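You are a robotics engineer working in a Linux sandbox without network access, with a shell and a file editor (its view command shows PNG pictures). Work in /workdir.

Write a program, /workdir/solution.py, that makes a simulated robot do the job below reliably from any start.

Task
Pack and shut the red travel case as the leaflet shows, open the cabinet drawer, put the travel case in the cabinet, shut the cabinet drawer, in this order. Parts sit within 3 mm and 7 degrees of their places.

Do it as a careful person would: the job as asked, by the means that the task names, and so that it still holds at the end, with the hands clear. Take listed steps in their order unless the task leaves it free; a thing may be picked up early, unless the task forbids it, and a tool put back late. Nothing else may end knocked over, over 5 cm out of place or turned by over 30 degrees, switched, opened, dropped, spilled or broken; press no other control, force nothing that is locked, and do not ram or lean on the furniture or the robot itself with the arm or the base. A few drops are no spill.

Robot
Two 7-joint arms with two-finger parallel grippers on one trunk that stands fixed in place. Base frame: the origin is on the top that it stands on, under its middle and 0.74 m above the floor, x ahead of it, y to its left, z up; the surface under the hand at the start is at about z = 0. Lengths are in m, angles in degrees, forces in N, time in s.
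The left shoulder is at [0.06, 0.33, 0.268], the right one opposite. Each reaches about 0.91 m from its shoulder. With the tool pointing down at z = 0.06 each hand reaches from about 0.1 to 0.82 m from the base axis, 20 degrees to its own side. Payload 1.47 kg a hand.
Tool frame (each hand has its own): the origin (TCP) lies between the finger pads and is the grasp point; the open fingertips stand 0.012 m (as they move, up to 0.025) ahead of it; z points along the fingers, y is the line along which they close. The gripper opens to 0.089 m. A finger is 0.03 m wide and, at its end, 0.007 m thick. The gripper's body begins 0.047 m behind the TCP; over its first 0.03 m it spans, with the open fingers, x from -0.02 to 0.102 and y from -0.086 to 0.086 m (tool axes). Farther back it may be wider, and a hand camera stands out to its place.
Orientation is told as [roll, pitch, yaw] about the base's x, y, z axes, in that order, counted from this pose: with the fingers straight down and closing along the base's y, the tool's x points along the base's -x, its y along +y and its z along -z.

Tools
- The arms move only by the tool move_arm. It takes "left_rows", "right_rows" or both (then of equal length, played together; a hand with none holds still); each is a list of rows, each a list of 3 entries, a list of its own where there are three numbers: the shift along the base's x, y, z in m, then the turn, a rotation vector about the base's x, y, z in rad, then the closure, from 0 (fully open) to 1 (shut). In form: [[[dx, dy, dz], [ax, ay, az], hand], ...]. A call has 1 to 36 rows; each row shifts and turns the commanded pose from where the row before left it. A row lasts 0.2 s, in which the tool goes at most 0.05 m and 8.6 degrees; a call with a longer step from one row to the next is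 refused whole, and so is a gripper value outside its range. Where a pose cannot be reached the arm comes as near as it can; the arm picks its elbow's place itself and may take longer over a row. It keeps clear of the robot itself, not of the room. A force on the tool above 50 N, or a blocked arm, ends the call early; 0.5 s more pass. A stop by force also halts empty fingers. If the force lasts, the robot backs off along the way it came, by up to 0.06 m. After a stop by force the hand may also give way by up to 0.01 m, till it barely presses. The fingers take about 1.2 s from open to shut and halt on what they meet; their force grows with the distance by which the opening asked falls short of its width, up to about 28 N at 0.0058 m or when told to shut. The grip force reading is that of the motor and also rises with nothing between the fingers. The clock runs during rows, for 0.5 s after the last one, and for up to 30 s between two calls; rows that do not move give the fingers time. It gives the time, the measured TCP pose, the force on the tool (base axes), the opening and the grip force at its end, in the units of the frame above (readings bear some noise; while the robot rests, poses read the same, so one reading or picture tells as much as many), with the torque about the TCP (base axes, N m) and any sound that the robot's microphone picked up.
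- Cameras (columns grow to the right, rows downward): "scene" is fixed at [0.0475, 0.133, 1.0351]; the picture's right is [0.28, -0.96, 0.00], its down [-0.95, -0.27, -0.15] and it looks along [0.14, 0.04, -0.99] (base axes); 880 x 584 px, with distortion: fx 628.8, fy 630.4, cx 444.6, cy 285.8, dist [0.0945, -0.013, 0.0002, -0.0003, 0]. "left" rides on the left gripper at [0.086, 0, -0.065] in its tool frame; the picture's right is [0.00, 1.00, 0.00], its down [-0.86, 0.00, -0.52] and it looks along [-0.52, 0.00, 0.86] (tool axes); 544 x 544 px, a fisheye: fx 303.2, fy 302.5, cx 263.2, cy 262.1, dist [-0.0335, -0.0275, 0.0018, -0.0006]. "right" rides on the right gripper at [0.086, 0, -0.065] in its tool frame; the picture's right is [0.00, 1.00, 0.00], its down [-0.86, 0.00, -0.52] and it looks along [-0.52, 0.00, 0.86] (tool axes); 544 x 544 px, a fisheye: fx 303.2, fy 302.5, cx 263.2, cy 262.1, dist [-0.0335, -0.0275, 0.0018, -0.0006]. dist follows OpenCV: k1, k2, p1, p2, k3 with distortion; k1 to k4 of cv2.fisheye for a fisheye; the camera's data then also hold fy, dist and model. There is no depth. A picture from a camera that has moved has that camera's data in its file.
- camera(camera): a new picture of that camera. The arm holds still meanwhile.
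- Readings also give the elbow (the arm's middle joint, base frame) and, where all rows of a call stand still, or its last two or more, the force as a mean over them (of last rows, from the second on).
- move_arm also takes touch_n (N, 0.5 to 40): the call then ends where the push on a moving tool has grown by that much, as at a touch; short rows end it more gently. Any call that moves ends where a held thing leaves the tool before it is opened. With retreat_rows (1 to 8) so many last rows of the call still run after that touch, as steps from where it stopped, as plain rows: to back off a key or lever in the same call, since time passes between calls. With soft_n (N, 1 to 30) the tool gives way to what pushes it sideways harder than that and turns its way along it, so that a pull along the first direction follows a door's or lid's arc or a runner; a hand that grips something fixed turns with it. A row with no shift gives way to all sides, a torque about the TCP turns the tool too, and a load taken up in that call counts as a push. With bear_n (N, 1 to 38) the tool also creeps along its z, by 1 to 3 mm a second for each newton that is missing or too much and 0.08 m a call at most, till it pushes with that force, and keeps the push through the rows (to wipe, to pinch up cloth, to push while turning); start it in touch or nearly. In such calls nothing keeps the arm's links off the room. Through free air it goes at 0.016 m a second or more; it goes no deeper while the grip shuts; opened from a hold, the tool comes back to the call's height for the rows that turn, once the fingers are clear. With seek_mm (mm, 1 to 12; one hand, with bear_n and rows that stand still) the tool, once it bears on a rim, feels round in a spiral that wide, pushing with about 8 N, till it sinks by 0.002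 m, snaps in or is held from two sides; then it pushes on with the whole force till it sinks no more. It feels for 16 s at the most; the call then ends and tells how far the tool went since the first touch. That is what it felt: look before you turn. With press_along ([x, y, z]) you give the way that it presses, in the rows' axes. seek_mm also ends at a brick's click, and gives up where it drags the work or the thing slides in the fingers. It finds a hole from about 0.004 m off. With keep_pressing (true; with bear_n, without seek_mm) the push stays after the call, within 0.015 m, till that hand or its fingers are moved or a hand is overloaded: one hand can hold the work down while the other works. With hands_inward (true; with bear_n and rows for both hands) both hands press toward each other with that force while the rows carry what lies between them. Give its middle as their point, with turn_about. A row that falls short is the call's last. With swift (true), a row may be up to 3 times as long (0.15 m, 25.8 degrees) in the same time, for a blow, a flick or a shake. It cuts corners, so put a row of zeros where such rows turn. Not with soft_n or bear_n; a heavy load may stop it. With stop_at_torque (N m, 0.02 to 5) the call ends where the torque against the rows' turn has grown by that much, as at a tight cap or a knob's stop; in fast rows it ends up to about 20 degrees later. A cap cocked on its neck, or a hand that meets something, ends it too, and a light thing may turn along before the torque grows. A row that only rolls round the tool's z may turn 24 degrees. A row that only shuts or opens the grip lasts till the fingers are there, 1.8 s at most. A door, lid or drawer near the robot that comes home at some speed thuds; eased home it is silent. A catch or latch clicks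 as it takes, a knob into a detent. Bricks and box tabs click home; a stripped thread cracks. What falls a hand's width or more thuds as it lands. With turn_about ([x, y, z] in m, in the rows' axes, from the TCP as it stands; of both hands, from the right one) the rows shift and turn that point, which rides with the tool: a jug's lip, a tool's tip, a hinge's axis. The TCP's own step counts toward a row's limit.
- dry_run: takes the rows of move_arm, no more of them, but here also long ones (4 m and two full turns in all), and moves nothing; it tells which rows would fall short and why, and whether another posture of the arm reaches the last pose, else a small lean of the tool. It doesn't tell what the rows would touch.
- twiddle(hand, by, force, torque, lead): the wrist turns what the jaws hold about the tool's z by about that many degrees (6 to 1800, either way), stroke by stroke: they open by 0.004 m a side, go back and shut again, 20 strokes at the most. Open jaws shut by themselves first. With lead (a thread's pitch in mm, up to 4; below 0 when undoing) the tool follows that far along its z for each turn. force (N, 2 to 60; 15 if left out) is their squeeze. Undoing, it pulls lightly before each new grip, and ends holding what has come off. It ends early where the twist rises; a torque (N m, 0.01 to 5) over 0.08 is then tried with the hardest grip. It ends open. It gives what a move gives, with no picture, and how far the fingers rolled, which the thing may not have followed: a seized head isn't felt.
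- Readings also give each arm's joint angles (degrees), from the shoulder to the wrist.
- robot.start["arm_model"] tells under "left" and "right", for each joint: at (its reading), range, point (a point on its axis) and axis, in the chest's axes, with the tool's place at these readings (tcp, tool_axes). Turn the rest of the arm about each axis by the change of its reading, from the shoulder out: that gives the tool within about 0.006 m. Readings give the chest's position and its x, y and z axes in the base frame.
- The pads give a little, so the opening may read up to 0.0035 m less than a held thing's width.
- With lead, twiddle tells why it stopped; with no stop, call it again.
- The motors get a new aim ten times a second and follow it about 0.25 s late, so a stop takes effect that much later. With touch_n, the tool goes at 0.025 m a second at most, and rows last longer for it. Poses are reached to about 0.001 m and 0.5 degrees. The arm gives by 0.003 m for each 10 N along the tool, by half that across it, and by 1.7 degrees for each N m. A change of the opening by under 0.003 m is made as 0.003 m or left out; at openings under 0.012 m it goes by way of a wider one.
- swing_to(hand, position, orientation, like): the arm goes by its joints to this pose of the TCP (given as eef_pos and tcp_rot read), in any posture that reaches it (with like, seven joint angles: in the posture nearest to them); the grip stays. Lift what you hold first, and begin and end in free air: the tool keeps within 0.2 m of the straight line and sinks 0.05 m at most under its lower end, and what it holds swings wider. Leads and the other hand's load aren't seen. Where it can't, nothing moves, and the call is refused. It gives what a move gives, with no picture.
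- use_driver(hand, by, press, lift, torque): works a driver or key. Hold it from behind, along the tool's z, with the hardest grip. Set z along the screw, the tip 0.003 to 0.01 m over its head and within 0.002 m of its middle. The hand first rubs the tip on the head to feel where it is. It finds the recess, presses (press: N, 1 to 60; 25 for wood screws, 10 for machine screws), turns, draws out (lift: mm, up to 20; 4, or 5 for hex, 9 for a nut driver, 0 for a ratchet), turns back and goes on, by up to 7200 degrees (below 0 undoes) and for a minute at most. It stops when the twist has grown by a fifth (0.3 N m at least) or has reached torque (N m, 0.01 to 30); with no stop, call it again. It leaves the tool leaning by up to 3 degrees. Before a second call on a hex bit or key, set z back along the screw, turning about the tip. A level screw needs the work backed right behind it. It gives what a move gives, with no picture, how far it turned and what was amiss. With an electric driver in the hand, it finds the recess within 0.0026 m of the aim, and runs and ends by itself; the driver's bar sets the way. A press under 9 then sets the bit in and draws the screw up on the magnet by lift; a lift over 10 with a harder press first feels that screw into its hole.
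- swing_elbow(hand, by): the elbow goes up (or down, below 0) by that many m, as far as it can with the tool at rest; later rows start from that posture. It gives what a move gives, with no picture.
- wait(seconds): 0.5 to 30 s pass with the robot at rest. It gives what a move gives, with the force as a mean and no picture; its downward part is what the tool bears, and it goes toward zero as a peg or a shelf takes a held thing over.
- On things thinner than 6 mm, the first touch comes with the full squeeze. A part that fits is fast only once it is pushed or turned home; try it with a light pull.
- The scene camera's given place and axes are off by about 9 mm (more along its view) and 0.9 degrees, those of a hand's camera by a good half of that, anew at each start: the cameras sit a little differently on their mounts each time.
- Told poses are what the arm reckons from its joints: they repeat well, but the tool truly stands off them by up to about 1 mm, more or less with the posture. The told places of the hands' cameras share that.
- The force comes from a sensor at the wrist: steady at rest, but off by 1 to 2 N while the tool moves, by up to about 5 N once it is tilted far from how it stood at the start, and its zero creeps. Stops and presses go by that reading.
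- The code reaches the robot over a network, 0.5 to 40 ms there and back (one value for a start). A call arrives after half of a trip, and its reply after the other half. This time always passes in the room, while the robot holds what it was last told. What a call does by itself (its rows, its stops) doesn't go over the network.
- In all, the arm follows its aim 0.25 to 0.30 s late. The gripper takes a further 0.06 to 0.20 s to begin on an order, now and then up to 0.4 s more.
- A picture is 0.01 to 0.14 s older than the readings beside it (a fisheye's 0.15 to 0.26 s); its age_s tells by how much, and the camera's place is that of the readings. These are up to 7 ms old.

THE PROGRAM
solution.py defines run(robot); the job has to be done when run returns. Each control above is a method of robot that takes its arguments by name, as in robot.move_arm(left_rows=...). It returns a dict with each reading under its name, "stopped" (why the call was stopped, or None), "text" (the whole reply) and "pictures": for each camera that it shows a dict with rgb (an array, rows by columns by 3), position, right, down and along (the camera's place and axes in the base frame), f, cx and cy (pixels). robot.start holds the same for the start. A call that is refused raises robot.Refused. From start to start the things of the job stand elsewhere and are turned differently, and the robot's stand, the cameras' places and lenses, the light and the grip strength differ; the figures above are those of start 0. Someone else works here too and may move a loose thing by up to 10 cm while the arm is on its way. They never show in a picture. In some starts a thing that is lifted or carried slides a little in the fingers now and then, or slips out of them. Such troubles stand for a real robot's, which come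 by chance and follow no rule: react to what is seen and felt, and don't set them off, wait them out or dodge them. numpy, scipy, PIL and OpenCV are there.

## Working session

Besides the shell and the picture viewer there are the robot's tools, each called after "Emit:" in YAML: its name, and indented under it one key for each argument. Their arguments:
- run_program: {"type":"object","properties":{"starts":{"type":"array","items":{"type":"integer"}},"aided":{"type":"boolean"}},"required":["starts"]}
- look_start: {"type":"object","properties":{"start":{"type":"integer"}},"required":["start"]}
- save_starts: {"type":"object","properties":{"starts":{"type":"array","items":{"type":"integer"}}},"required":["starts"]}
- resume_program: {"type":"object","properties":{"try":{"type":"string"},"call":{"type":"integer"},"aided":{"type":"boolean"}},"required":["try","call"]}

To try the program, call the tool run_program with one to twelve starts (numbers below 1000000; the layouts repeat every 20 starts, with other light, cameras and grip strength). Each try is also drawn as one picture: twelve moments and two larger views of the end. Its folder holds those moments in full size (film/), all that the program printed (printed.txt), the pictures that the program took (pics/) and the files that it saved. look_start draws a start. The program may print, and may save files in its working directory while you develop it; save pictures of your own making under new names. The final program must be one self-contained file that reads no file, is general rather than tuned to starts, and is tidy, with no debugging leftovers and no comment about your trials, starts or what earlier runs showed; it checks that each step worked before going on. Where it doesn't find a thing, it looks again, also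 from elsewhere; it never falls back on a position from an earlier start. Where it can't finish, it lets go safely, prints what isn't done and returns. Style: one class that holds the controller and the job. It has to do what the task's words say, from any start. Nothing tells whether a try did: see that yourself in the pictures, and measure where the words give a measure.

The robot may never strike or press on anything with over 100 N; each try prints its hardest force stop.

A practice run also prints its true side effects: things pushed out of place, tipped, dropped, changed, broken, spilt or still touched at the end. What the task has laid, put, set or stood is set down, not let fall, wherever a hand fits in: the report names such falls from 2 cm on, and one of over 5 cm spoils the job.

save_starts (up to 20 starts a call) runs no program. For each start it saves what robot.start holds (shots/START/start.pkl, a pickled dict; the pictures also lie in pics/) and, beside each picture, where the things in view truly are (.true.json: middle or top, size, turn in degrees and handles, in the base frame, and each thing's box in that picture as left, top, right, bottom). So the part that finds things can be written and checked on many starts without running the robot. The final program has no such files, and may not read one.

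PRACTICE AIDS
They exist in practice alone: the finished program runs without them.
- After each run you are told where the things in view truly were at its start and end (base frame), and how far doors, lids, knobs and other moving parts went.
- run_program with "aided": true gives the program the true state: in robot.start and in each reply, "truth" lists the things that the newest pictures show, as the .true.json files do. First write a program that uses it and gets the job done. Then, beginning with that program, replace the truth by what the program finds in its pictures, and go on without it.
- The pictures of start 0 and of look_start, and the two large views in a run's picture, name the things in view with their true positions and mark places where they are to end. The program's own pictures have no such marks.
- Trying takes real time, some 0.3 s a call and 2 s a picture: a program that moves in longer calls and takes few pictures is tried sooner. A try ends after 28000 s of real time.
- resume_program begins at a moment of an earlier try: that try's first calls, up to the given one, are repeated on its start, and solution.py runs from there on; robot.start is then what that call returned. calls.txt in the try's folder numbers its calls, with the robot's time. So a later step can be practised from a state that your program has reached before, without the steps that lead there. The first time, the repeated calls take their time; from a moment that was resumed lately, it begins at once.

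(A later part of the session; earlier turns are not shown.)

```bash
cd /workdir && cat dev/shim.py dev/mk.sh dev/rs.py dev/lg.sh dev/x_drop.py dev/x_pics.py dev/t7.py
```

```text
import pickle, time as _time, traceback
np.set_printoptions(precision=1, suppress=True, linewidth=200)
_match, _solve, _fit = match, solve, fit
def match(views, name, centre, reach, spread, base=0.):
    r = _match(views, name, centre, reach, spread, base)
    print('    match', name, r[0], 'd', np.r_[local(np.asarray(centre), r[0]), r[0][2] - centre[2]], '%.2f' % r[1])
    if 'n' in views[-1]:
        with open('marks.txt', 'a') as f: f.write(repr((views[-1]['n'], name, r[0].tolist(), float(base), float(r[1]), views[-1]['mount'].tolist())) + '\n')
    return r
def solve(views, *a):
    r = _solve(views, *a)
    if len(views) > 1: print('    solve', r[0], r[1].round(2).tolist(), '%.2f' % r[2])
    return r
def fit(view, name, place, freedom=0):
    r = _fit(view, name, place, freedom)
    print('    fit', name, r and (r[0], len(r[1][0])))
    return r
class Counting:
    def __init__(s, r): s.r = r; s.n = 0; s.start = s.last = r.start; s.Refused = r.Refused
    def __getattr__(s, k):
        def f(**a):
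            s.n += 1
            try: r = getattr(s.r, k)(**a)
            except s.Refused as e: print('    REFUSED', k, str(e)[:200]); raise
            if k == 'dry_run' and 'short' in r['text']: print('    DRY', r['text'].replace('\n', ' ')[:700])
            if k == 'swing_to': print('    swing', a['hand'], np.int32(s.last[a['hand'] + '_joint angles']), np.int32(r[a['hand'] + '_joint angles']), r['stopped'] or '')
            if 'left_joint angles' in r: s.last = r
            return r
        return f
RESUME = None
class Dbg(Job):
    n = first = 0
    def truth(self, reply):
        t = reply.get('truth')
        if t:
            moved = []
            for x in (t['things'] if isinstance(t, dict) else t):
                o = self.T.get(x['name']); self.T[x['name']] = x
                if o and 'centre' in x and 'elastic' not in x['name'] and 'lid' not in x['name']:
                    d = 1000 * (np.array(x['centre']) - o['centre']); a = wrap(x.get('yaw', 0) - o.get('yaw', 0))
                    if np.linalg.norm(d) > 3 or abs(a) > 3: moved.append('%s %s %d' % (x['name'].split()[-1][:4] + x['name'][0], np.int32(d.round()), a))
            if moved: print('    MOVED', '; '.join(moved))
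    def picture(self, hand):
        self.readings = self.robot.wait(seconds=.6)
        reply = self.robot.camera(camera=hand); self.truth(reply)
        p = reply['pictures'][hand]; Dbg.n += 1
        v = make_view(p, self.pose(hand), self.gap(hand), self.mount[hand]); v['n'] = Dbg.n
        pickle.dump(({k: x for k, x in p.items() if k != 'rgb'}, cv2.imencode('.jpg', p['rgb'], [1, 97, cv2.IMWRITE_JPEG_SAMPLING_FACTOR, cv2.IMWRITE_JPEG_SAMPLING_FACTOR_444])[1], self.pose(hand), self.gap(hand), self.mount[hand], dict(self.things), dict(self.T)), open('v%03d.pkl' % Dbg.n, 'wb'))
        print('  pic', Dbg.n, hand, self.pose(hand), 'j', np.int32(self.readings[hand + '_joint angles']), 't=%.0f' % self.readings['time'])
        return v
    def move(self, hand, poses, pace=45., touch=None):
        r = super().move(hand, poses, pace, touch)
        snd = [l for l in self.readings['text'].split('\n') if 'sound' in l or 'thud' in l or 'click' in l]
        if touch or snd or False:
            c = self.things.get('case', self.things.get('shut case')); p = self.pose(hand)
            print('    touch', hand, r, p, 'off', p[:3] - np.atleast_2d(poses)[-1][:3], 'F', np.array(self.readings[hand + '_ft_force']), 'gap %.1f' % self.gap(hand), snd or '', str(self.readings['stopped'])[:60] if r and VERB else '')
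        return r
    def lie_of(self, view, tool):
        T = {k: v for k, v in self.T.items()}
        t = [v for k, v in T.items() if k.endswith(tool.name)]; c = T.get('travel case')
        if t and c:
            g = lambda v: np.r_[1000 * np.array(v['centre'][:2]), v['yaw']]
            try: h = shifted(g(c), 0, 29.3); print('    true lie', np.r_[local(h, g(t[0])), wrap(g(t[0])[2] - h[2])])
            except Exception as e: print('    ', t, e)
        return super().lie_of(view, tool)
    def reaches(self, hand, poses):
        r = super().reaches(hand, poses)
        if not r: print('    dry run fails', hand, poses[0], poses[-1])
        return r
    def fingers(self, hand, gap):
        was = self.opening[hand]; r = super().fingers(hand, gap)
        if gap == 0 and was != 0: print('    closed', hand, self.pose(hand), 'gap %.1f' % r, 'grip', self.readings[hand + '_grasp_force'], 'F', np.array(self.readings[hand + '_ft_force']))
        return r
    def run(self):
        self.T = {}; self.robot = Counting(self.robot)
        if RESUME:
            self.robot.n, self.first, state = RESUME; self.__dict__.update(pickle.loads(state))
            if getattr(self, 'home', None) is not None: self.homes['rest'] = self.home
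        for name in SHOW:
            def wrapped(*a, _f=getattr(self, name), _n=name):
                r = _f(*a); print('  ' + _n, getattr(a[-1], 'name', '') if a else '', r); return r
            setattr(self, name, wrapped)
        super().run()
    def steps(self):
        def wrap_step(index, name, step):
            def f():
                state = {k: v for k, v in self.__dict__.items() if k not in ['robot', 'readings', 'T', 'first'] + SHOW}
                with open('states.txt', 'a') as o: o.write(repr((self.robot.n, index, pickle.dumps(state))) + '\n')
                print('==', index, name, 'call', self.robot.n, 't=%.0f' % self.readings['time'], 'real %.0f' % (_time.time() - T0)); step()
                if name.startswith('feel'): print('  level', self.level)
            return name, f
        return [wrap_step(i, *s) for i, s in enumerate(super().steps())][self.first:STOP]
SHOW = ['drag', 'plan_table', 'tip_in_hand', 'lie_of', 'sight_case', 'make_room_for_lid', 'press_lid', 'stroke']
def run(robot):
    global T0; T0 = _time.time()
    import sys, io
    log = open('log.txt', 'w'); out = sys.stdout
    class Tee:
        line = ''
        def write(s, t):
            log.write(t); log.flush(); s.line += t
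            if s.line.endswith('\n'):
                if not s.line.startswith((' ', '==')): out.write(s.line)
                s.line = ''
        def flush(s): pass
    sys.stdout = Tee()
    try: Dbg(robot).run()
    finally: sys.stdout = out
#!/bin/sh
# mk.sh final | mk.sh [STOP] [extra.py]
cd /workdir; cat dev/a_head.py dev/b_geo.py dev/c_vis.py dev/d_plan.py dev/e_job.py > dev/main.py
if [ "$1" = final ]; then cp dev/main.py solution.py; else (cat dev/main.py dev/shim.py; echo "STOP = ${1:-99}; VERB = True"; [ -n "$2" ] && cat $2) > solution.py; fi
python -c "import ast;ast.parse(open('solution.py').read())"
# rs.py RUN STEP [STOP] [nth]: build solution.py to resume RUN at the start of STEP; prints try name and call
import sys,glob,os
a=sys.argv[1].split('_'); run=glob.glob('/workdir/runs/%03d_start%s'%(int(a[0]),a[1] if len(a)>1 else '*'))[0]
st=[eval(l) for l in open(run+'/states.txt')]; st=[s for s in st if s[1]==int(sys.argv[2])][int(sys.argv[4]) if len(sys.argv)>4 else 0]
open('/tmp/res.py','w').write('RESUME = %r\n'%(st,)+(open('/workdir/dev/extra.py').read() if os.path.exists('/workdir/dev/extra.py') else ''))
os.system('/workdir/dev/mk.sh %s /tmp/res.py'%(sys.argv[3] if len(sys.argv)>3 else 99)); print(os.path.basename(run),st[0])
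#!/bin/sh
# lg.sh RUN[_START] [pattern] [width]: compact log
case $1 in *_*) d=/workdir/runs/$(printf %03d ${1%_*})_start${1#*_};; *) d=$(ls -d /workdir/runs/$(printf %03d $1)_*);; esac
grep -E "${2:-.}" $d/log.txt | sed -e 's/stopped in row.*//' -e 's/  */ /g' -e 's/\[ /[/g' -e 's/ \]/]/g' -e 's/touch //' -e 's/ right/ R/; s/ left/ L/; s/False/-/; s/True/HIT/' | cut -c1-${3:-130}
def tr(self, tool):
    for k, v in self.T.items():
        if k.endswith(tool.name): print('   TRUE', tool.name, v['centre'], v['yaw'], v.get('tilt'), v.get('foot_top_z'))
def drop(self, tool, share, roll=0, pitch=0, goal=None):
    self.park('left'); self.pick(tool)
    goal = at(self.things['case'], 68, -28.8, 64) if goal is None else at(self.things['case'], *goal)
    a = self.aim['right'].copy(); goal[3] = a[3] + wrap(goal[3] - a[3]); goal[4:] = pitch, roll
    rows = self.rows('right', [goal], 35, 8.3); k = int(share * len(rows))
    rows = [[r[0], r[1], 1.0 if i < k else .7] for i, r in enumerate(rows + [[[0, 0, 0], [0, 0, 0], 0]] * 3)]
    self.readings = self.robot.move_arm(right_rows=rows); self.aim['right'] = self.pose('right'); self.load['right'] = []; self.opening['right'] = 27
    return a + min(share + .2, 1) * (goal - a)
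def pack(self, tool):
    i = TOOLS.index(tool)
    p = drop(self, tool, *SHARES[i])
    self.locate('right', 'rest', 230); self.locate('right', 'case'); self.fingers('right', 0)
    p = shifted(p[[0, 1, 3]], -30)
    for a in (0, 120, 240):
        self.look('right', [*shifted(p + [0, 0, a], 45)[:2], 0], 190)
    tr(self, tool)
Dbg.pack = pack
exec(open('/workdir/dev/sh.py').read().split("if __name__")[0]); exec(open('dev/stray.py').read())
cases=[(52,i,[3*i+2,3*i+3]) for i in range(6)]+[(53,i,[6*i+4,6*i+5,6*i+6]) for i in range(4)]+[(54,i,[6*i+4,6*i+5,6*i+6]) for i in range(6)]
ims=[]
for run,i,ns in cases:
    vs=[LV(RUN(run),n) for n in ns]; T=vs[-1]['T']; th=vs[-1]['things']; tool=TOOLS[i]
    g=lambda t:[v for k,v in T.items() if k.endswith(t.name)][0]
    P=lambda v:np.r_[1000*np.array(v['centre'][:2]),v['yaw']]
    known=[(th['case'],-28,-15.5,-54,54,5,11)]; oth=[]
    for t in TOOLS:
        if t is not tool:
            try: v=g(t); oth.append((P(v),-t.length/2-3,t.length/2+3,-t.width/2-3,t.width/2+3,*(1000*np.array(v['foot_top_z']))))
            except IndexError: pass
    t0=time.time(); os_=[oddities(v,th['case'],th['rest'],known+oth) for v in vs]
    tv=g(tool); c=P(tv)+[25,-20,0]; bx=relief(th['case'],th['rest'])+known; tg={k:v for k,v in th.items() if k in('leaflet','cabinet')}
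    lie,s=find_stray(os_,tool,c,90,bx,tg)
    me=(P(tv),-tool.length/2-6,tool.length/2+6,-tool.width/2-6,tool.width/2+6,*(1000*np.array(tv['foot_top_z'])))
    _,s0=find_stray([oddities(v,th['case'],th['rest'],known+oth+[me]) for v in vs],tool,c,90,bx,tg)
    print(run,tool.name,'score %.2f (without %.2f)'%(s,s0),'err',np.r_[local(P(tv),lie),wrap(lie[2]-tv['yaw']),lie[3]+tool.height/2-1000*tv['centre'][2]].round(1),'slope %.0f'%np.degrees(lie[4]),'tilt',tv['tilt'],'%.1fs'%(time.time()-t0))
    o=os_[0]; im=np.uint8(np.dstack([o['light']*o['seen']*255,o['light']*o['seen']*255,(1-o['seen'])*120])*.6+.4*o['rgb'])
    e=at(lie,np.array([-.5,.5])*tool.length,0,lie[3]+2+np.array([-.5,.5])*tool.length*lie[4])[:,:3]
    a,b=np.int32(project(o,e)); cv2.line(im,tuple(a),tuple(b),(255,0,0)); ims.append(cv2.resize(im[:400],None,fx=.8,fy=.8,interpolation=cv2.INTER_AREA))
mont(ims,4,'v/a.png')
```

```bash
cd /workdir && rm -f dev/extra.py && dev/mk.sh && echo ok
```

```text
ok
```

Emit:
run_program:
  starts: [14,15,16,17,18,19]
  aided: true

```text
start 14: the program ran to its end; ended at 1206 s after 823 calls; force stops 0; side effects: none; picture: runs/055_start14/film.png
truly, at the start (base frame, m): travel case middle [0.437, -0.074, 0.007], turned 136.0 degrees; knurled cuticle pusher middle [0.399, -0.261, 0.02], turned -126.0 degrees; brass ear pick middle [0.477, -0.317, 0.02], turned -126.0 degrees; pocket nail file middle [0.425, -0.28, 0.02], turned -126.0 degrees; fingernail clipper middle [0.374, -0.242, 0.021], turned -126.0 degrees; slant tweezers middle [0.503, -0.336, 0.021], turned -126.0 degrees; toenail clipper middle [0.451, -0.298, 0.022], turned -126.0 degrees; cabinet drawer middle [0.41, 0.275, 0.034], slid to 0.0 (shut 0.0, open 0.135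); one drawer cabinet middle [0.439, 0.273, 0.046], turned -94.0 degrees; knurled cuticle pusher elastic middle [0.401, -0.143, 0.009], slid to -0.0 (shut 0.0, open 0.004); brass ear pick elastic middle [0.412, -0.131, 0.009], slid to -0.0 (shut 0.0, open 0.004); pocket nail file elastic middle [0.424, -0.119, 0.009], slid to -0.0 (shut 0.0, open 0.004); tool rest middle [0.438, -0.289, 0.009], turned -126.0 degrees; travel case lid middle [0.397, -0.116, 0.004], turned to 180.0 degrees (shut 0.0, open 180.0); fingernail clipper elastic middle [0.441, -0.102, 0.007], slid to -0.0 (shut 0.0, open 0.004); slant tweezers elastic middle [0.452, -0.09, 0.007], slid to -0.0 (shut 0.0, open 0.004)
truly, at the end (base frame, m): cabinet drawer middle [0.41, 0.275, 0.034], slid to 0.0 (shut 0.0, open 0.135)
truly, parts that move: cabinet drawer slides from 0 (shut) to 135 (open) mm: 0 at the start, 0 to 135 on the way, 0 at the end; knurled cuticle pusher elastic slides from 0 (shut) to 4 (open) mm: -0 at the start, -0 to 0.3 on the way, 0.3 at the end; brass ear pick elastic slides from 0 (shut) to 4 (open) mm: -0 at the start, -0 to 0.3 on the way, 0.3 at the end; pocket nail file elastic slides from 0 (shut) to 4 (open) mm: -0 at the start, -0 to 0.3 on the way, 0.3 at the end; travel case lid turns from 0 (shut) to 180 (open) degrees: 180 at the start, -0 to 181 on the way, -0 at the end; fingernail clipper elastic slides from 0 (shut) to 4 (open) mm: -0 at the start, -0 to 0.5 on the way, 0.4 at the end; slant tweezers elastic slides from 0 (shut) to 4 (open) mm: -0 at the start, -0 to 0.5 on the way, 0.4 at the end; toenail clipper elastic slides from 0 (shut) to 4 (open) mm: -0 at the start, -0 to 0.3 on the way, 0.2 at the end
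Done.

start 15: the program ran to its end; ended at 147 s after 126 calls; force stops 0; side effects: none; picture: runs/055_start15/film.png
truly, at the start (base frame, m): travel case middle [0.253, -0.006, 0.007], turned -152.0 degrees; knurled cuticle pusher middle [0.147, -0.209, 0.02], turned -72.0 degrees; brass ear pick middle [0.238, -0.178, 0.02], turned -72.0 degrees; pocket nail file middle [0.177, -0.199, 0.02], turned -72.0 degrees; fingernail clipper middle [0.116, -0.219, 0.021], turned -72.0 degrees; slant tweezers middle [0.268, -0.168, 0.021], turned -72.0 degrees; toenail clipper middle [0.208, -0.189, 0.022], turned -72.0 degrees; cabinet drawer middle [0.413, 0.275, 0.034], slid to 0.0 (shut 0.0, open 0.135); manicure leaflet middle [0.572, -0.166, 0.133], turned -96.0 degrees; knurled cuticle pusher elastic middle [0.307, -0.061, 0.009], slid to -0.0 (shut 0.0, open 0.004); one drawer cabinet middle [0.439, 0.287, 0.046], turned -65.0 degrees; brass ear pick elastic middle [0.299, -0.047, 0.009], slid to -0.0 (shut 0.0, open 0.004); travel case lid middle [0.279, -0.057, 0.004], turned to 180.0 degrees (shut 0.0, open 180.0); pocket nail file elastic middle [0.291, -0.032, 0.009], slid to -0.0 (shut 0.0, open 0.004); tool rest middle [0.192, -0.194, 0.009], turned -72.0 degrees; fingernail clipper elastic middle [0.28, -0.01, 0.007], slid to -0.0 (shut 0.0, open 0.004)
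truly, at the end (base frame, m): travel case middle [0.253, -0.006, 0.007], turned -152.0 degrees; knurled cuticle pusher middle [0.147, -0.209, 0.02], turned -72.0 degrees; brass ear pick middle [0.238, -0.178, 0.02], turned -72.0 degrees; pocket nail file middle [0.177, -0.199, 0.02], turned -72.0 degrees; fingernail clipper middle [0.116, -0.219, 0.021], turned -72.0 degrees; slant tweezers middle [0.268, -0.168, 0.021], turned -72.0 degrees; toenail clipper middle [0.208, -0.189, 0.022], turned -72.0 degrees; cabinet drawer middle [0.413, 0.275, 0.034], slid to 0.0 (shut 0.0, open 0.135); manicure leaflet middle [0.572, -0.166, 0.133], turned -96.0 degrees
truly, parts that move: cabinet drawer slides from 0 (shut) to 135 (open) mm: 0 at the start, 0 to 0 on the way, 0 at the end; knurled cuticle pusher elastic slides from 0 (shut) to 4 (open) mm: -0 at the start, -0 to -0 on the way, -0 at the end; brass ear pick elastic slides from 0 (shut) to 4 (open) mm: -0 at the start, -0 to -0 on the way, -0 at the end; travel case lid turns from 0 (shut) to 180 (open) degrees: 180 at the start, 180 to 180 on the way, 180 at the end; pocket nail file elastic slides from 0 (shut) to 4 (open) mm: -0 at the start, -0 to -0 on the way, -0 at the end; fingernail clipper elastic slides from 0 (shut) to 4 (open) mm: -0 at the start, -0 to -0 on the way, -0 at the end; toenail clipper elastic slides from 0 (shut) to 4 (open) mm: -0 at the start, -0 to -0 on the way, -0 at the end; slant tweezers elastic slides from 0 (shut) to 4 (open) mm: -0 at the start, -0 to -0 on the way, -0 at the end
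make room to work: the rest is not to be seen
make room to work: the rest is not to be seen
make room to work: the rest is not to be seen
make room to work: the rest is not to be seen
Not done: make room to work, feel the height of the case, calibrate the left hand's camera, pack the cuticle pusher, pack the ear pick, pack the nail file, pack the fingernail clipper, pack the toenail clipper, pack the tweezers, shut the case, clear the drawer's way, open the drawer, put the case in the drawer, shut the drawer, tidy up

start 16: the program ran to its end; ended at 1390 s after 906 calls; force stops 1, the hardest at 50 N; side effects: none; picture: runs/055_start16/film.png
truly, at the start (base frame, m): travel case middle [0.315, -0.022, 0.007], turned -14.0 degrees; knurled cuticle pusher middle [0.183, -0.248, 0.02], turned -58.0 degrees; brass ear pick middle [0.264, -0.197, 0.02], turned -58.0 degrees; pocket nail file middle [0.21, -0.231, 0.02], turned -58.0 degrees; fingernail clipper middle [0.155, -0.264, 0.021], turned -58.0 degrees; slant tweezers middle [0.291, -0.18, 0.021], turned -58.0 degrees; toenail clipper middle [0.237, -0.214, 0.022], turned -58.0 degrees; cabinet drawer middle [0.319, 0.276, 0.034], slid to 0.0 (shut 0.0, open 0.135); manicure leaflet middle [0.583, -0.108, 0.133], turned -88.0 degrees; one drawer cabinet middle [0.346, 0.285, 0.046], turned -71.0 degrees; knurled cuticle pusher elastic middle [0.311, 0.055, 0.009], slid to -0.0 (shut 0.0, open 0.004); brass ear pick elastic middle [0.308, 0.039, 0.009], slid to -0.0 (shut 0.0, open 0.004); travel case lid middle [0.329, 0.034, 0.004], turned to 180.0 degrees (shut 0.0, open 180.0); pocket nail file elastic middle [0.304, 0.023, 0.009], slid to -0.0 (shut 0.0, open 0.004);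 tool rest middle [0.223, -0.222, 0.009], turned -58.0 degrees; fingernail clipper elastic middle [0.298, -0.001, 0.007], slid to -0.0 (shut 0.0, open 0.004)
truly, at the end (base frame, m): cabinet drawer middle [0.357, 0.29, 0.034], slid to -0.0 (shut 0.0, open 0.135); one drawer cabinet middle [0.384, 0.3, 0.046], turned -71.0 degrees
truly, parts that move: cabinet drawer slides from 0 (shut) to 135 (open) mm: 0 at the start, 0 to 129.5 on the way, -0 at the end; knurled cuticle pusher elastic slides from 0 (shut) to 4 (open) mm: -0 at the start, -0 to 0.3 on the way, 0.3 at the end; brass ear pick elastic slides from 0 (shut) to 4 (open) mm: -0 at the start, -0 to 0.3 on the way, 0.3 at the end; travel case lid turns from 0 (shut) to 180 (open) degrees: 180 at the start, -0 to 181 on the way, -0 at the end; pocket nail file elastic slides from 0 (shut) to 4 (open) mm: -0 at the start, -0 to 0.3 on the way, 0.3 at the end; fingernail clipper elastic slides from 0 (shut) to 4 (open) mm: -0 at the start, -0 to 0.4 on the way, 0.2 at the end; slant tweezers elastic slides from 0 (shut) to 4 (open) mm: -0 at the start, -0 to 0.4 on the way, 0.4 at the end; toenail clipper elastic slides from 0 (shut) to 4 (open) mm: -0 at the start, -0 to 0.3 on the way, 0.2 at the end
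pack the cuticle pusher: the right arm stopped: stopped in row 13 (right hand): the force on the tool passed its limit at 50 N (the readings are from after the stop); the commanded pose is now the measured one
Done.

start 17: the program ran to its end; ended at 456 s after 324 calls; force stops 0; side effects: none; picture: runs/055_start17/film.png
truly, at the start (base frame, m): travel case middle [0.221, -0.103, 0.007], turned -1.0 degrees; knurled cuticle pusher middle [0.262, -0.216, 0.02], turned -124.0 degrees; brass ear pick middle [0.341, -0.27, 0.02], turned -124.0 degrees; pocket nail file middle [0.288, -0.234, 0.02], turned -124.0 degrees; fingernail clipper middle [0.236, -0.197, 0.021], turned -124.0 degrees; slant tweezers middle [0.368, -0.288, 0.021], turned -124.0 degrees; toenail clipper middle [0.315, -0.252, 0.022], turned -124.0 degrees; cabinet drawer middle [0.425, 0.082, 0.034], slid to 0.0 (shut 0.0, open 0.135); one drawer cabinet middle [0.454, 0.082, 0.046], turned -90.0 degrees; manicure leaflet middle [0.673, -0.199, 0.133], turned -86.0 degrees; tool rest middle [0.302, -0.243, 0.009], turned -124.0 degrees; travel case lid middle [0.223, -0.045, 0.004], turned to 180.0 degrees (shut 0.0, open 180.0); knurled cuticle pusher elastic middle [0.201, -0.028, 0.009], slid to -0.0 (shut 0.0, open 0.004); brass ear pick elastic middle [0.201, -0.045, 0.009], slid to -0.0 (shut 0.0, open 0.004); pocket nail file elastic middle [0.2, -0.061, 0.009], slid to -0.0 (shut 0.0, open 0.004); fingernail clipper elastic middle [0.2, -0.085, 0.007], slid to -0.0 (shut 0.0, open 0.004)
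truly, at the end (base frame, m): travel case middle [0.406, -0.243, 0.007], turned -128.0 degrees; knurled cuticle pusher middle [0.48, -0.27, 0.009], turned -129.0 degrees; brass ear pick middle [0.366, -0.221, 0.003], turned -108.0 degrees; pocket nail file middle [0.27, -0.131, 0.02], turned -124.0 degrees; fingernail clipper middle [0.216, -0.095, 0.021], turned -124.0 degrees; slant tweezers middle [0.35, -0.184, 0.021], turned -124.0 degrees; toenail clipper middle [0.296, -0.149, 0.022], turned -124.0 degrees; cabinet drawer middle [0.425, 0.082, 0.034], slid to 0.0 (shut 0.0, open 0.135); tool rest middle [0.283, -0.14, 0.009], turned -124.0 degrees; toenail clipper elastic middle [0.408, -0.216, 0.008], slid to -0.0 (shut 0.0, open 0.004); slant tweezers elastic middle [0.421, -0.226, 0.007], slid to -0.0 (shut 0.0, open 0.004); fingernail clipper elastic middle [0.433, -0.236, 0.007], slid to -0.0 (shut 0.0, open 0.004); pocket nail file elastic middle [0.452, -0.251, 0.009], slid to -0.0 (shut 0.0, open 0.004); travel case lid middle [0.452, -0.279, 0.004], turned to 180.0 degrees (shut 0.0, open 180.0); brass ear pick elastic middle [0.465, -0.261, 0.009], slid to -0.0 (shut 0.0, open 0.004); knurled cuticle pusher elastic middle [0.478, -0.272, 0.009], slid to 0.0003 (shut 0.0, open 0.004)
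truly, parts that move: cabinet drawer slides from 0 (shut) to 135 (open) mm: 0 at the start, 0 to 0 on the way, 0 at the end; travel case lid turns from 0 (shut) to 180 (open) degrees: 180 at the start, 180 to 181 on the way, 180 at the end; knurled cuticle pusher elastic slides from 0 (shut) to 4 (open) mm: -0 at the start, -0 to 0.3 on the way, 0.3 at the end; brass ear pick elastic slides from 0 (shut) to 4 (open) mm: -0 at the start, -0 to -0 on the way, -0 at the end; pocket nail file elastic slides from 0 (shut) to 4 (open) mm: -0 at the start, -0 to -0 on the way, -0 at the end; fingernail clipper elastic slides from 0 (shut) to 4 (open) mm: -0 at the start, -0 to -0 on the way, -0 at the end; toenail clipper elastic slides from 0 (shut) to 4 (open) mm: -0 at the start, -0 to -0 on the way, -0 at the end; slant tweezers elastic slides from 0 (shut) to 4 (open) mm: -0 at the start, -0 to -0 on the way, -0 at the end
pack the ear pick: the right arm stopped: stopped in row 7 (right hand): the held thing left the tool; the commanded pose is now the measured one
pack the ear pick: the ear pick is not to be seen
pack the ear pick: the ear pick is not to be seen
pack the ear pick: the ear pick is not to be seen
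Not done: pack the ear pick, pack the nail file, pack the fingernail clipper, pack the toenail clipper, pack the tweezers, shut the case, clear the drawer's way, open the drawer, put the case in the drawer, shut the drawer, tidy up

start 18: the program ran to its end; ended at 1223 s after 763 calls; force stops 0; side effects: none; picture: runs/055_start18/film.png
truly, at the start (base frame, m): travel case middle [0.162, -0.029, 0.007], turned 146.0 degrees; knurled cuticle pusher middle [0.118, -0.198, 0.02], turned -88.0 degrees; brass ear pick middle [0.214, -0.195, 0.02], turned -88.0 degrees; pocket nail file middle [0.15, -0.197, 0.02], turned -88.0 degrees; fingernail clipper middle [0.086, -0.199, 0.021], turned -88.0 degrees; slant tweezers middle [0.246, -0.194, 0.021], turned -88.0 degrees; toenail clipper middle [0.182, -0.196, 0.022], turned -88.0 degrees; cabinet drawer middle [0.329, 0.202, 0.034], slid to 0.0 (shut 0.0, open 0.135); one drawer cabinet middle [0.358, 0.199, 0.046], turned -97.0 degrees; manicure leaflet middle [0.534, -0.217, 0.133], turned -97.0 degrees; toenail clipper elastic middle [0.189, -0.028, 0.008], slid to -0.0 (shut 0.0, open 0.004); tool rest middle [0.166, -0.196, 0.009], turned -88.0 degrees; slant tweezers elastic middle [0.18, -0.042, 0.007], slid to -0.0 (shut 0.0, open 0.004); fingernail clipper elastic middle [0.171, -0.055, 0.007], slid to -0.0 (shut 0.0, open 0.004); pocket nail file elastic middle [0.157, -0.076, 0.009], slid to -0.0 (shut 0.0, open 0.004); brass ear pick elastic middle [0.148, -0.089, 0.009], slid to -0.0 (shut 0.0, open 0.004)
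truly, at the end (base frame, m): cabinet drawer middle [0.331, 0.203, 0.034], slid to -0.0 (shut 0.0, open 0.135)
truly, parts that move: cabinet drawer slides from 0 (shut) to 135 (open) mm: 0 at the start, 0 to 135 on the way, -0 at the end; toenail clipper elastic slides from 0 (shut) to 4 (open) mm: -0 at the start, -0 to 0.4 on the way, 0.3 at the end; slant tweezers elastic slides from 0 (shut) to 4 (open) mm: -0 at the start, -0 to 0.5 on the way, 0.4 at the end; fingernail clipper elastic slides from 0 (shut) to 4 (open) mm: -0 at the start, -0 to 0.3 on the way, 0.2 at the end; pocket nail file elastic slides from 0 (shut) to 4 (open) mm: -0 at the start, -0 to 0.3 on the way, 0.3 at the end; brass ear pick elastic slides from 0 (shut) to 4 (open) mm: -0 at the start, -0 to 0.3 on the way, 0.3 at the end; knurled cuticle pusher elastic slides from 0 (shut) to 4 (open) mm: -0 at the start, -0 to 0.3 on the way, 0.3 at the end; travel case lid turns from 0 (shut) to 180 (open) degrees: 180 at the start, -0 to 181 on the way, -0 at the end
Done.

start 19: the program ran to its end; ended at 455 s after 336 calls; force stops 0; side effects: none; picture: runs/055_start19/film.png
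truly, at the start (base frame, m): travel case middle [0.27, -0.119, 0.007], turned -21.0 degrees; knurled cuticle pusher middle [0.213, -0.263, 0.02], turned -86.0 degrees; brass ear pick middle [0.309, -0.256, 0.02], turned -86.0 degrees; pocket nail file middle [0.245, -0.261, 0.02], turned -86.0 degrees; fingernail clipper middle [0.181, -0.266, 0.021], turned -86.0 degrees; slant tweezers middle [0.341, -0.254, 0.021], turned -86.0 degrees; toenail clipper middle [0.277, -0.259, 0.022], turned -86.0 degrees; cabinet drawer middle [0.436, 0.198, 0.034], slid to 0.0 (shut 0.0, open 0.135); manicure leaflet middle [0.54, -0.189, 0.133], turned -78.0 degrees; one drawer cabinet middle [0.465, 0.197, 0.046], turned -93.0 degrees; tool rest middle [0.261, -0.26, 0.009], turned -86.0 degrees; toenail clipper elastic middle [0.243, -0.126, 0.008], slid to -0.0 (shut 0.0, open 0.004); slant tweezers elastic middle [0.249, -0.11, 0.007], slid to -0.0 (shut 0.0, open 0.004); fingernail clipper elastic middle [0.255, -0.095, 0.007], slid to -0.0 (shut 0.0, open 0.004); travel case lid middle [0.29, -0.065, 0.004], turned to 180.0 degrees (shut 0.0, open 180.0); pocket nail file elastic middle [0.264, -0.072, 0.009], slid to -0.0 (shut 0.0, open 0.004)
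truly, at the end (base frame, m): travel case middle [0.186, 0.2, 0.007], turned -130.0 degrees; knurled cuticle pusher middle [0.257, 0.17, 0.009], turned -130.0 degrees; brass ear pick middle [0.243, 0.179, 0.009], turned -130.0 degrees; pocket nail file middle [0.247, -0.132, 0.02], turned -126.0 degrees; fingernail clipper middle [0.194, -0.095, 0.021], turned -126.0 degrees; slant tweezers middle [0.324, -0.188, 0.021], turned -126.0 degrees; toenail clipper middle [0.273, -0.15, 0.022], turned -126.0 degrees; cabinet drawer middle [0.436, 0.198, 0.034], slid to 0.0 (shut 0.0, open 0.135); fingernail clipper elastic middle [0.213, 0.206, 0.007], slid to -0.0 (shut 0.0, open 0.004); slant tweezers elastic middle [0.2, 0.216, 0.007], slid to -0.0 (shut 0.0, open 0.004); travel case lid middle [0.23, 0.163, 0.004], turned to 180.0 degrees (shut 0.0, open 180.0); toenail clipper elastic middle [0.188, 0.227, 0.008], slid to -0.0 (shut 0.0, open 0.004); pocket nail file elastic middle [0.231, 0.19, 0.009], slid to -0.0 (shut 0.0, open 0.004); brass ear pick elastic middle [0.244, 0.179, 0.009], slid to 0.0003 (shut 0.0, open 0.004); knurled cuticle pusher elastic middle [0.257, 0.169, 0.009], slid to 0.0003 (shut 0.0, open 0.004); one drawer cabinet middle [0.465, 0.197, 0.046], turned -93.0 degrees
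truly, parts that move: cabinet drawer slides from 0 (shut) to 135 (open) mm: 0 at the start, 0 to 0 on the way, 0 at the end; toenail clipper elastic slides from 0 (shut) to 4 (open) mm: -0 at the start, -0 to -0 on the way, -0 at the end; slant tweezers elastic slides from 0 (shut) to 4 (open) mm: -0 at the start, -0 to -0 on the way, -0 at the end; fingernail clipper elastic slides from 0 (shut) to 4 (open) mm: -0 at the start, -0 to -0 on the way, -0 at the end; travel case lid turns from 0 (shut) to 180 (open) degrees: 180 at the start, 180 to 181 on the way, 180 at the end; pocket nail file elastic slides from 0 (shut) to 4 (open) mm: -0 at the start, -0 to -0 on the way, -0 at the end; brass ear pick elastic slides from 0 (shut) to 4 (open) mm: -0 at the start, -0 to 0.3 on the way, 0.3 at the end; knurled cuticle pusher elastic slides from 0 (shut) to 4 (open) mm: -0 at the start, -0 to 0.3 on the way, 0.3 at the end
pack the nail file: the right arm finds no way there
pack the nail file: the right arm finds no way there
pack the nail file: the right arm finds no way there
pack the nail file: the right arm finds no way there
Not done: pack the nail file, pack the fingernail clipper, pack the toenail clipper, pack the tweezers, shut the case, clear the drawer's way, open the drawer, put the case in the drawer, shut the drawer, tidy up
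```

```bash
cd /workdir; dev/lg.sh 55_15 . 150 | head -60
```

```text
== 0 find the things call 0 t=0 real 0
 swing R [78 -33 -45 120 -23 85 -139] [37 -48 2 142 -8 74 41] 
 pic 1 R [300.2 -170.3 330.3 180. 15. 0.] j [37 -48 2 142 -8 74 41] t=7
 swing L [61 -25 -23 122 -10 81 -138] [21 -58 1 147 -4 77 23] 
 pic 2 L [299.5 250. 330.3 -179.8 15. 0.] j [21 -58 1 147 -4 77 23] t=13
 match case [264. -28. -152.] d [28. -136. -62.] 0.63
 match rest [750.6 -575.1 40.] d [575.1 350.6 130.] 0.25
 match cabinet [435.6 281.7 -65.] d [-281.7 35.6 25.] 0.67
 match leaflet [572.3 -166.7 -98.] d [166.7 172.3 -8.] 0.62
== 1 calibrate the R hand's camera call 8 t=13 real 12
 pic 3 R [206.1 -48.2 111.6 -160. 18.1 0.2] j [45 -29 27 167 -2 26 52] t=28
 match case [264.5 -28.9 -152.] d [0. 1. 0.] 1.01
 fit case (array([265.8, -28.4, -152.4]), 128)
 pic 4 R [231.8 47.1 91.3 155.7 17.8 -0.1] j [22 6 50 136 -32 46 121] t=32
 match case [267.6 -29.7 -152.4] d [-1. 2. 0.] 1.00
 fit case (array([268.9, -29.3, -152.5]), 123)
 swing R [22 6 50 136 -31 46 120] [60 4 12 136 -27 45 117] 
 pic 5 R [200.8 -78.9 91.9 175.9 17.5 -0.1] j [59 -25 10 168 -22 33 91] t=39
 match case [265.8 -28.4 -152.4] d [-0. 0. 0.] 1.01
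 fit case (array([267.5, -30.6, -152.4]), 127)
 pic 6 R [231.2 -80.3 161.7 -124.1 17.7 0.] j [74 -46 -23 169 -27 39 18] t=44
 match case [262.2 -30.3 -152.4] d [4. -0. 0.] 1.01
 fit case (array([264. , -29.9, -152.4]), 128)
 pic 7 R [271.8 -111.5 92.2 -44.3 17.7 -0.1] j [104 -48 -76 156 -39 49 -69] t=49
 match case [263.2 -34.3 -152.4] d [5. 4. 0.] 1.01
 fit case (array([262.3, -35.1, -152.3]), 125)
 swing R [104 -48 -75 156 -39 50 -69] [46 -16 -10 158 21 43 -115] 
 pic 8 R [348.7 -32.5 91.8 -44.6 18.2 -0.1] j [49 4 -10 136 27 44 -117] t=55
 match case [262.8 -35.6 -152.4] d [6. 5. 0.] 1.00
 fit case (array([262.2, -34. , -152.3]), 128)
 pic 9 R [263.3 -68.5 87.9 -94.5 0.4 0.1] j [47 -12 4 156 2 35 -34] t=59
 match case [262.3 -32.5 -152.4] d [5. 2. 0.] 0.99
 fit case (array([262.6, -30.4, -152.5]), 128)
 solve [265.4 -32.8 -152.5] [3.03, 0.49, 2.94, 0.31, 0.19, 0.16] 0.21
== 2 make room to work call 42 t=59 real 42
 pic 10 R [688.7 -580.9 151.2 -174.4 18.1 0.] j [-1 37 -29 86 36 48 -50] t=69
 match rest [767.6 -531.1 17.5] d [41.3 22.7 -22.5] -0.80
 pic 11 R [689. -581. 300.8 -174.4 18.1 -0.1] j [-3 31 -32 70 28 68 -42] t=73
 match rest [730.3 -794.9 3.] d [-156.8 -155.4 -37.] -0.58
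 pic 12 R [689.3 -581.5 152.2 -174.4 18.1 -0.1] j [-1 37 -29 86 35 48 -50] t=78
 match rest [770.5 -526.9 -19.5] d [46.2 24.1 -59.5] -0.80
 pic 13 R [689.7 -581. 301.9 -174.4 18.1 -0.1] j [-2 32 -33 70 29 68 -42] t=82
 match rest [731.8 -799.4 3.] d [-158.6 -159.8 -37.] -0.55
 pic 14 R [689.5 -581.9 152. -174.4 18.1 -0.1] j [-1 37 -30 86 36 48 -50] t=86
 match rest [767.5 -526. 17.5] d [44.5 26.7 -22.5] -0.80
make room to work: the rest is not to be seen
== 2 make room to work call 64 t=86 real 59
 pic 15 R [689.5 -580.1 151.8 -174.4 18.1 0.] j [0 37 -30 86 36 48 -50] t=89
 match rest [767.6 -527.7 17.5] d [43.5 25.3 -22.5] -0.81
 pic 16 R [689.2 -580.3 302.2 -174.4 18.1 -0.1] j [-2 32 -32 70 29 68 -42] t=93
 match rest [731.4 -806.5 3.5] d [-163.4 -164.9 -36.5] -0.56
 pic 17 R [688.9 -580.5 152.2 -174.4 18.1 0.] j [-1 37 -29 86 36 48 -50] t=98
 match rest [769.5 -526.5 -20.] d [45.7 25. -60.] -0.80
 pic 18 R [689.2 -580.2 301.8 -174.3 17.8 0.3] j [-2 32 -32 70 28 68 -42] t=102
 match rest [730.8 -788.9 3.] d [-152.6 -151.1 -37.] -0.58
 pic 19 R [688.5 -580.8 151.5 -174.4 18.2 -0.1] j [-1 37 -29 87 35 48 -50] t=107
 match rest [766.6 -531.4 17.5] d [40.4 23.1 -22.5] -0.80
make room to work: the rest is not to be seen
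== 2 make room to work call 85 t=107 real 74
 pic 20 R [688.8 -581.4 151.3 -174.5 18.2 -0.1] j [-1 37 -29 86 35 48 -50] t=110
```

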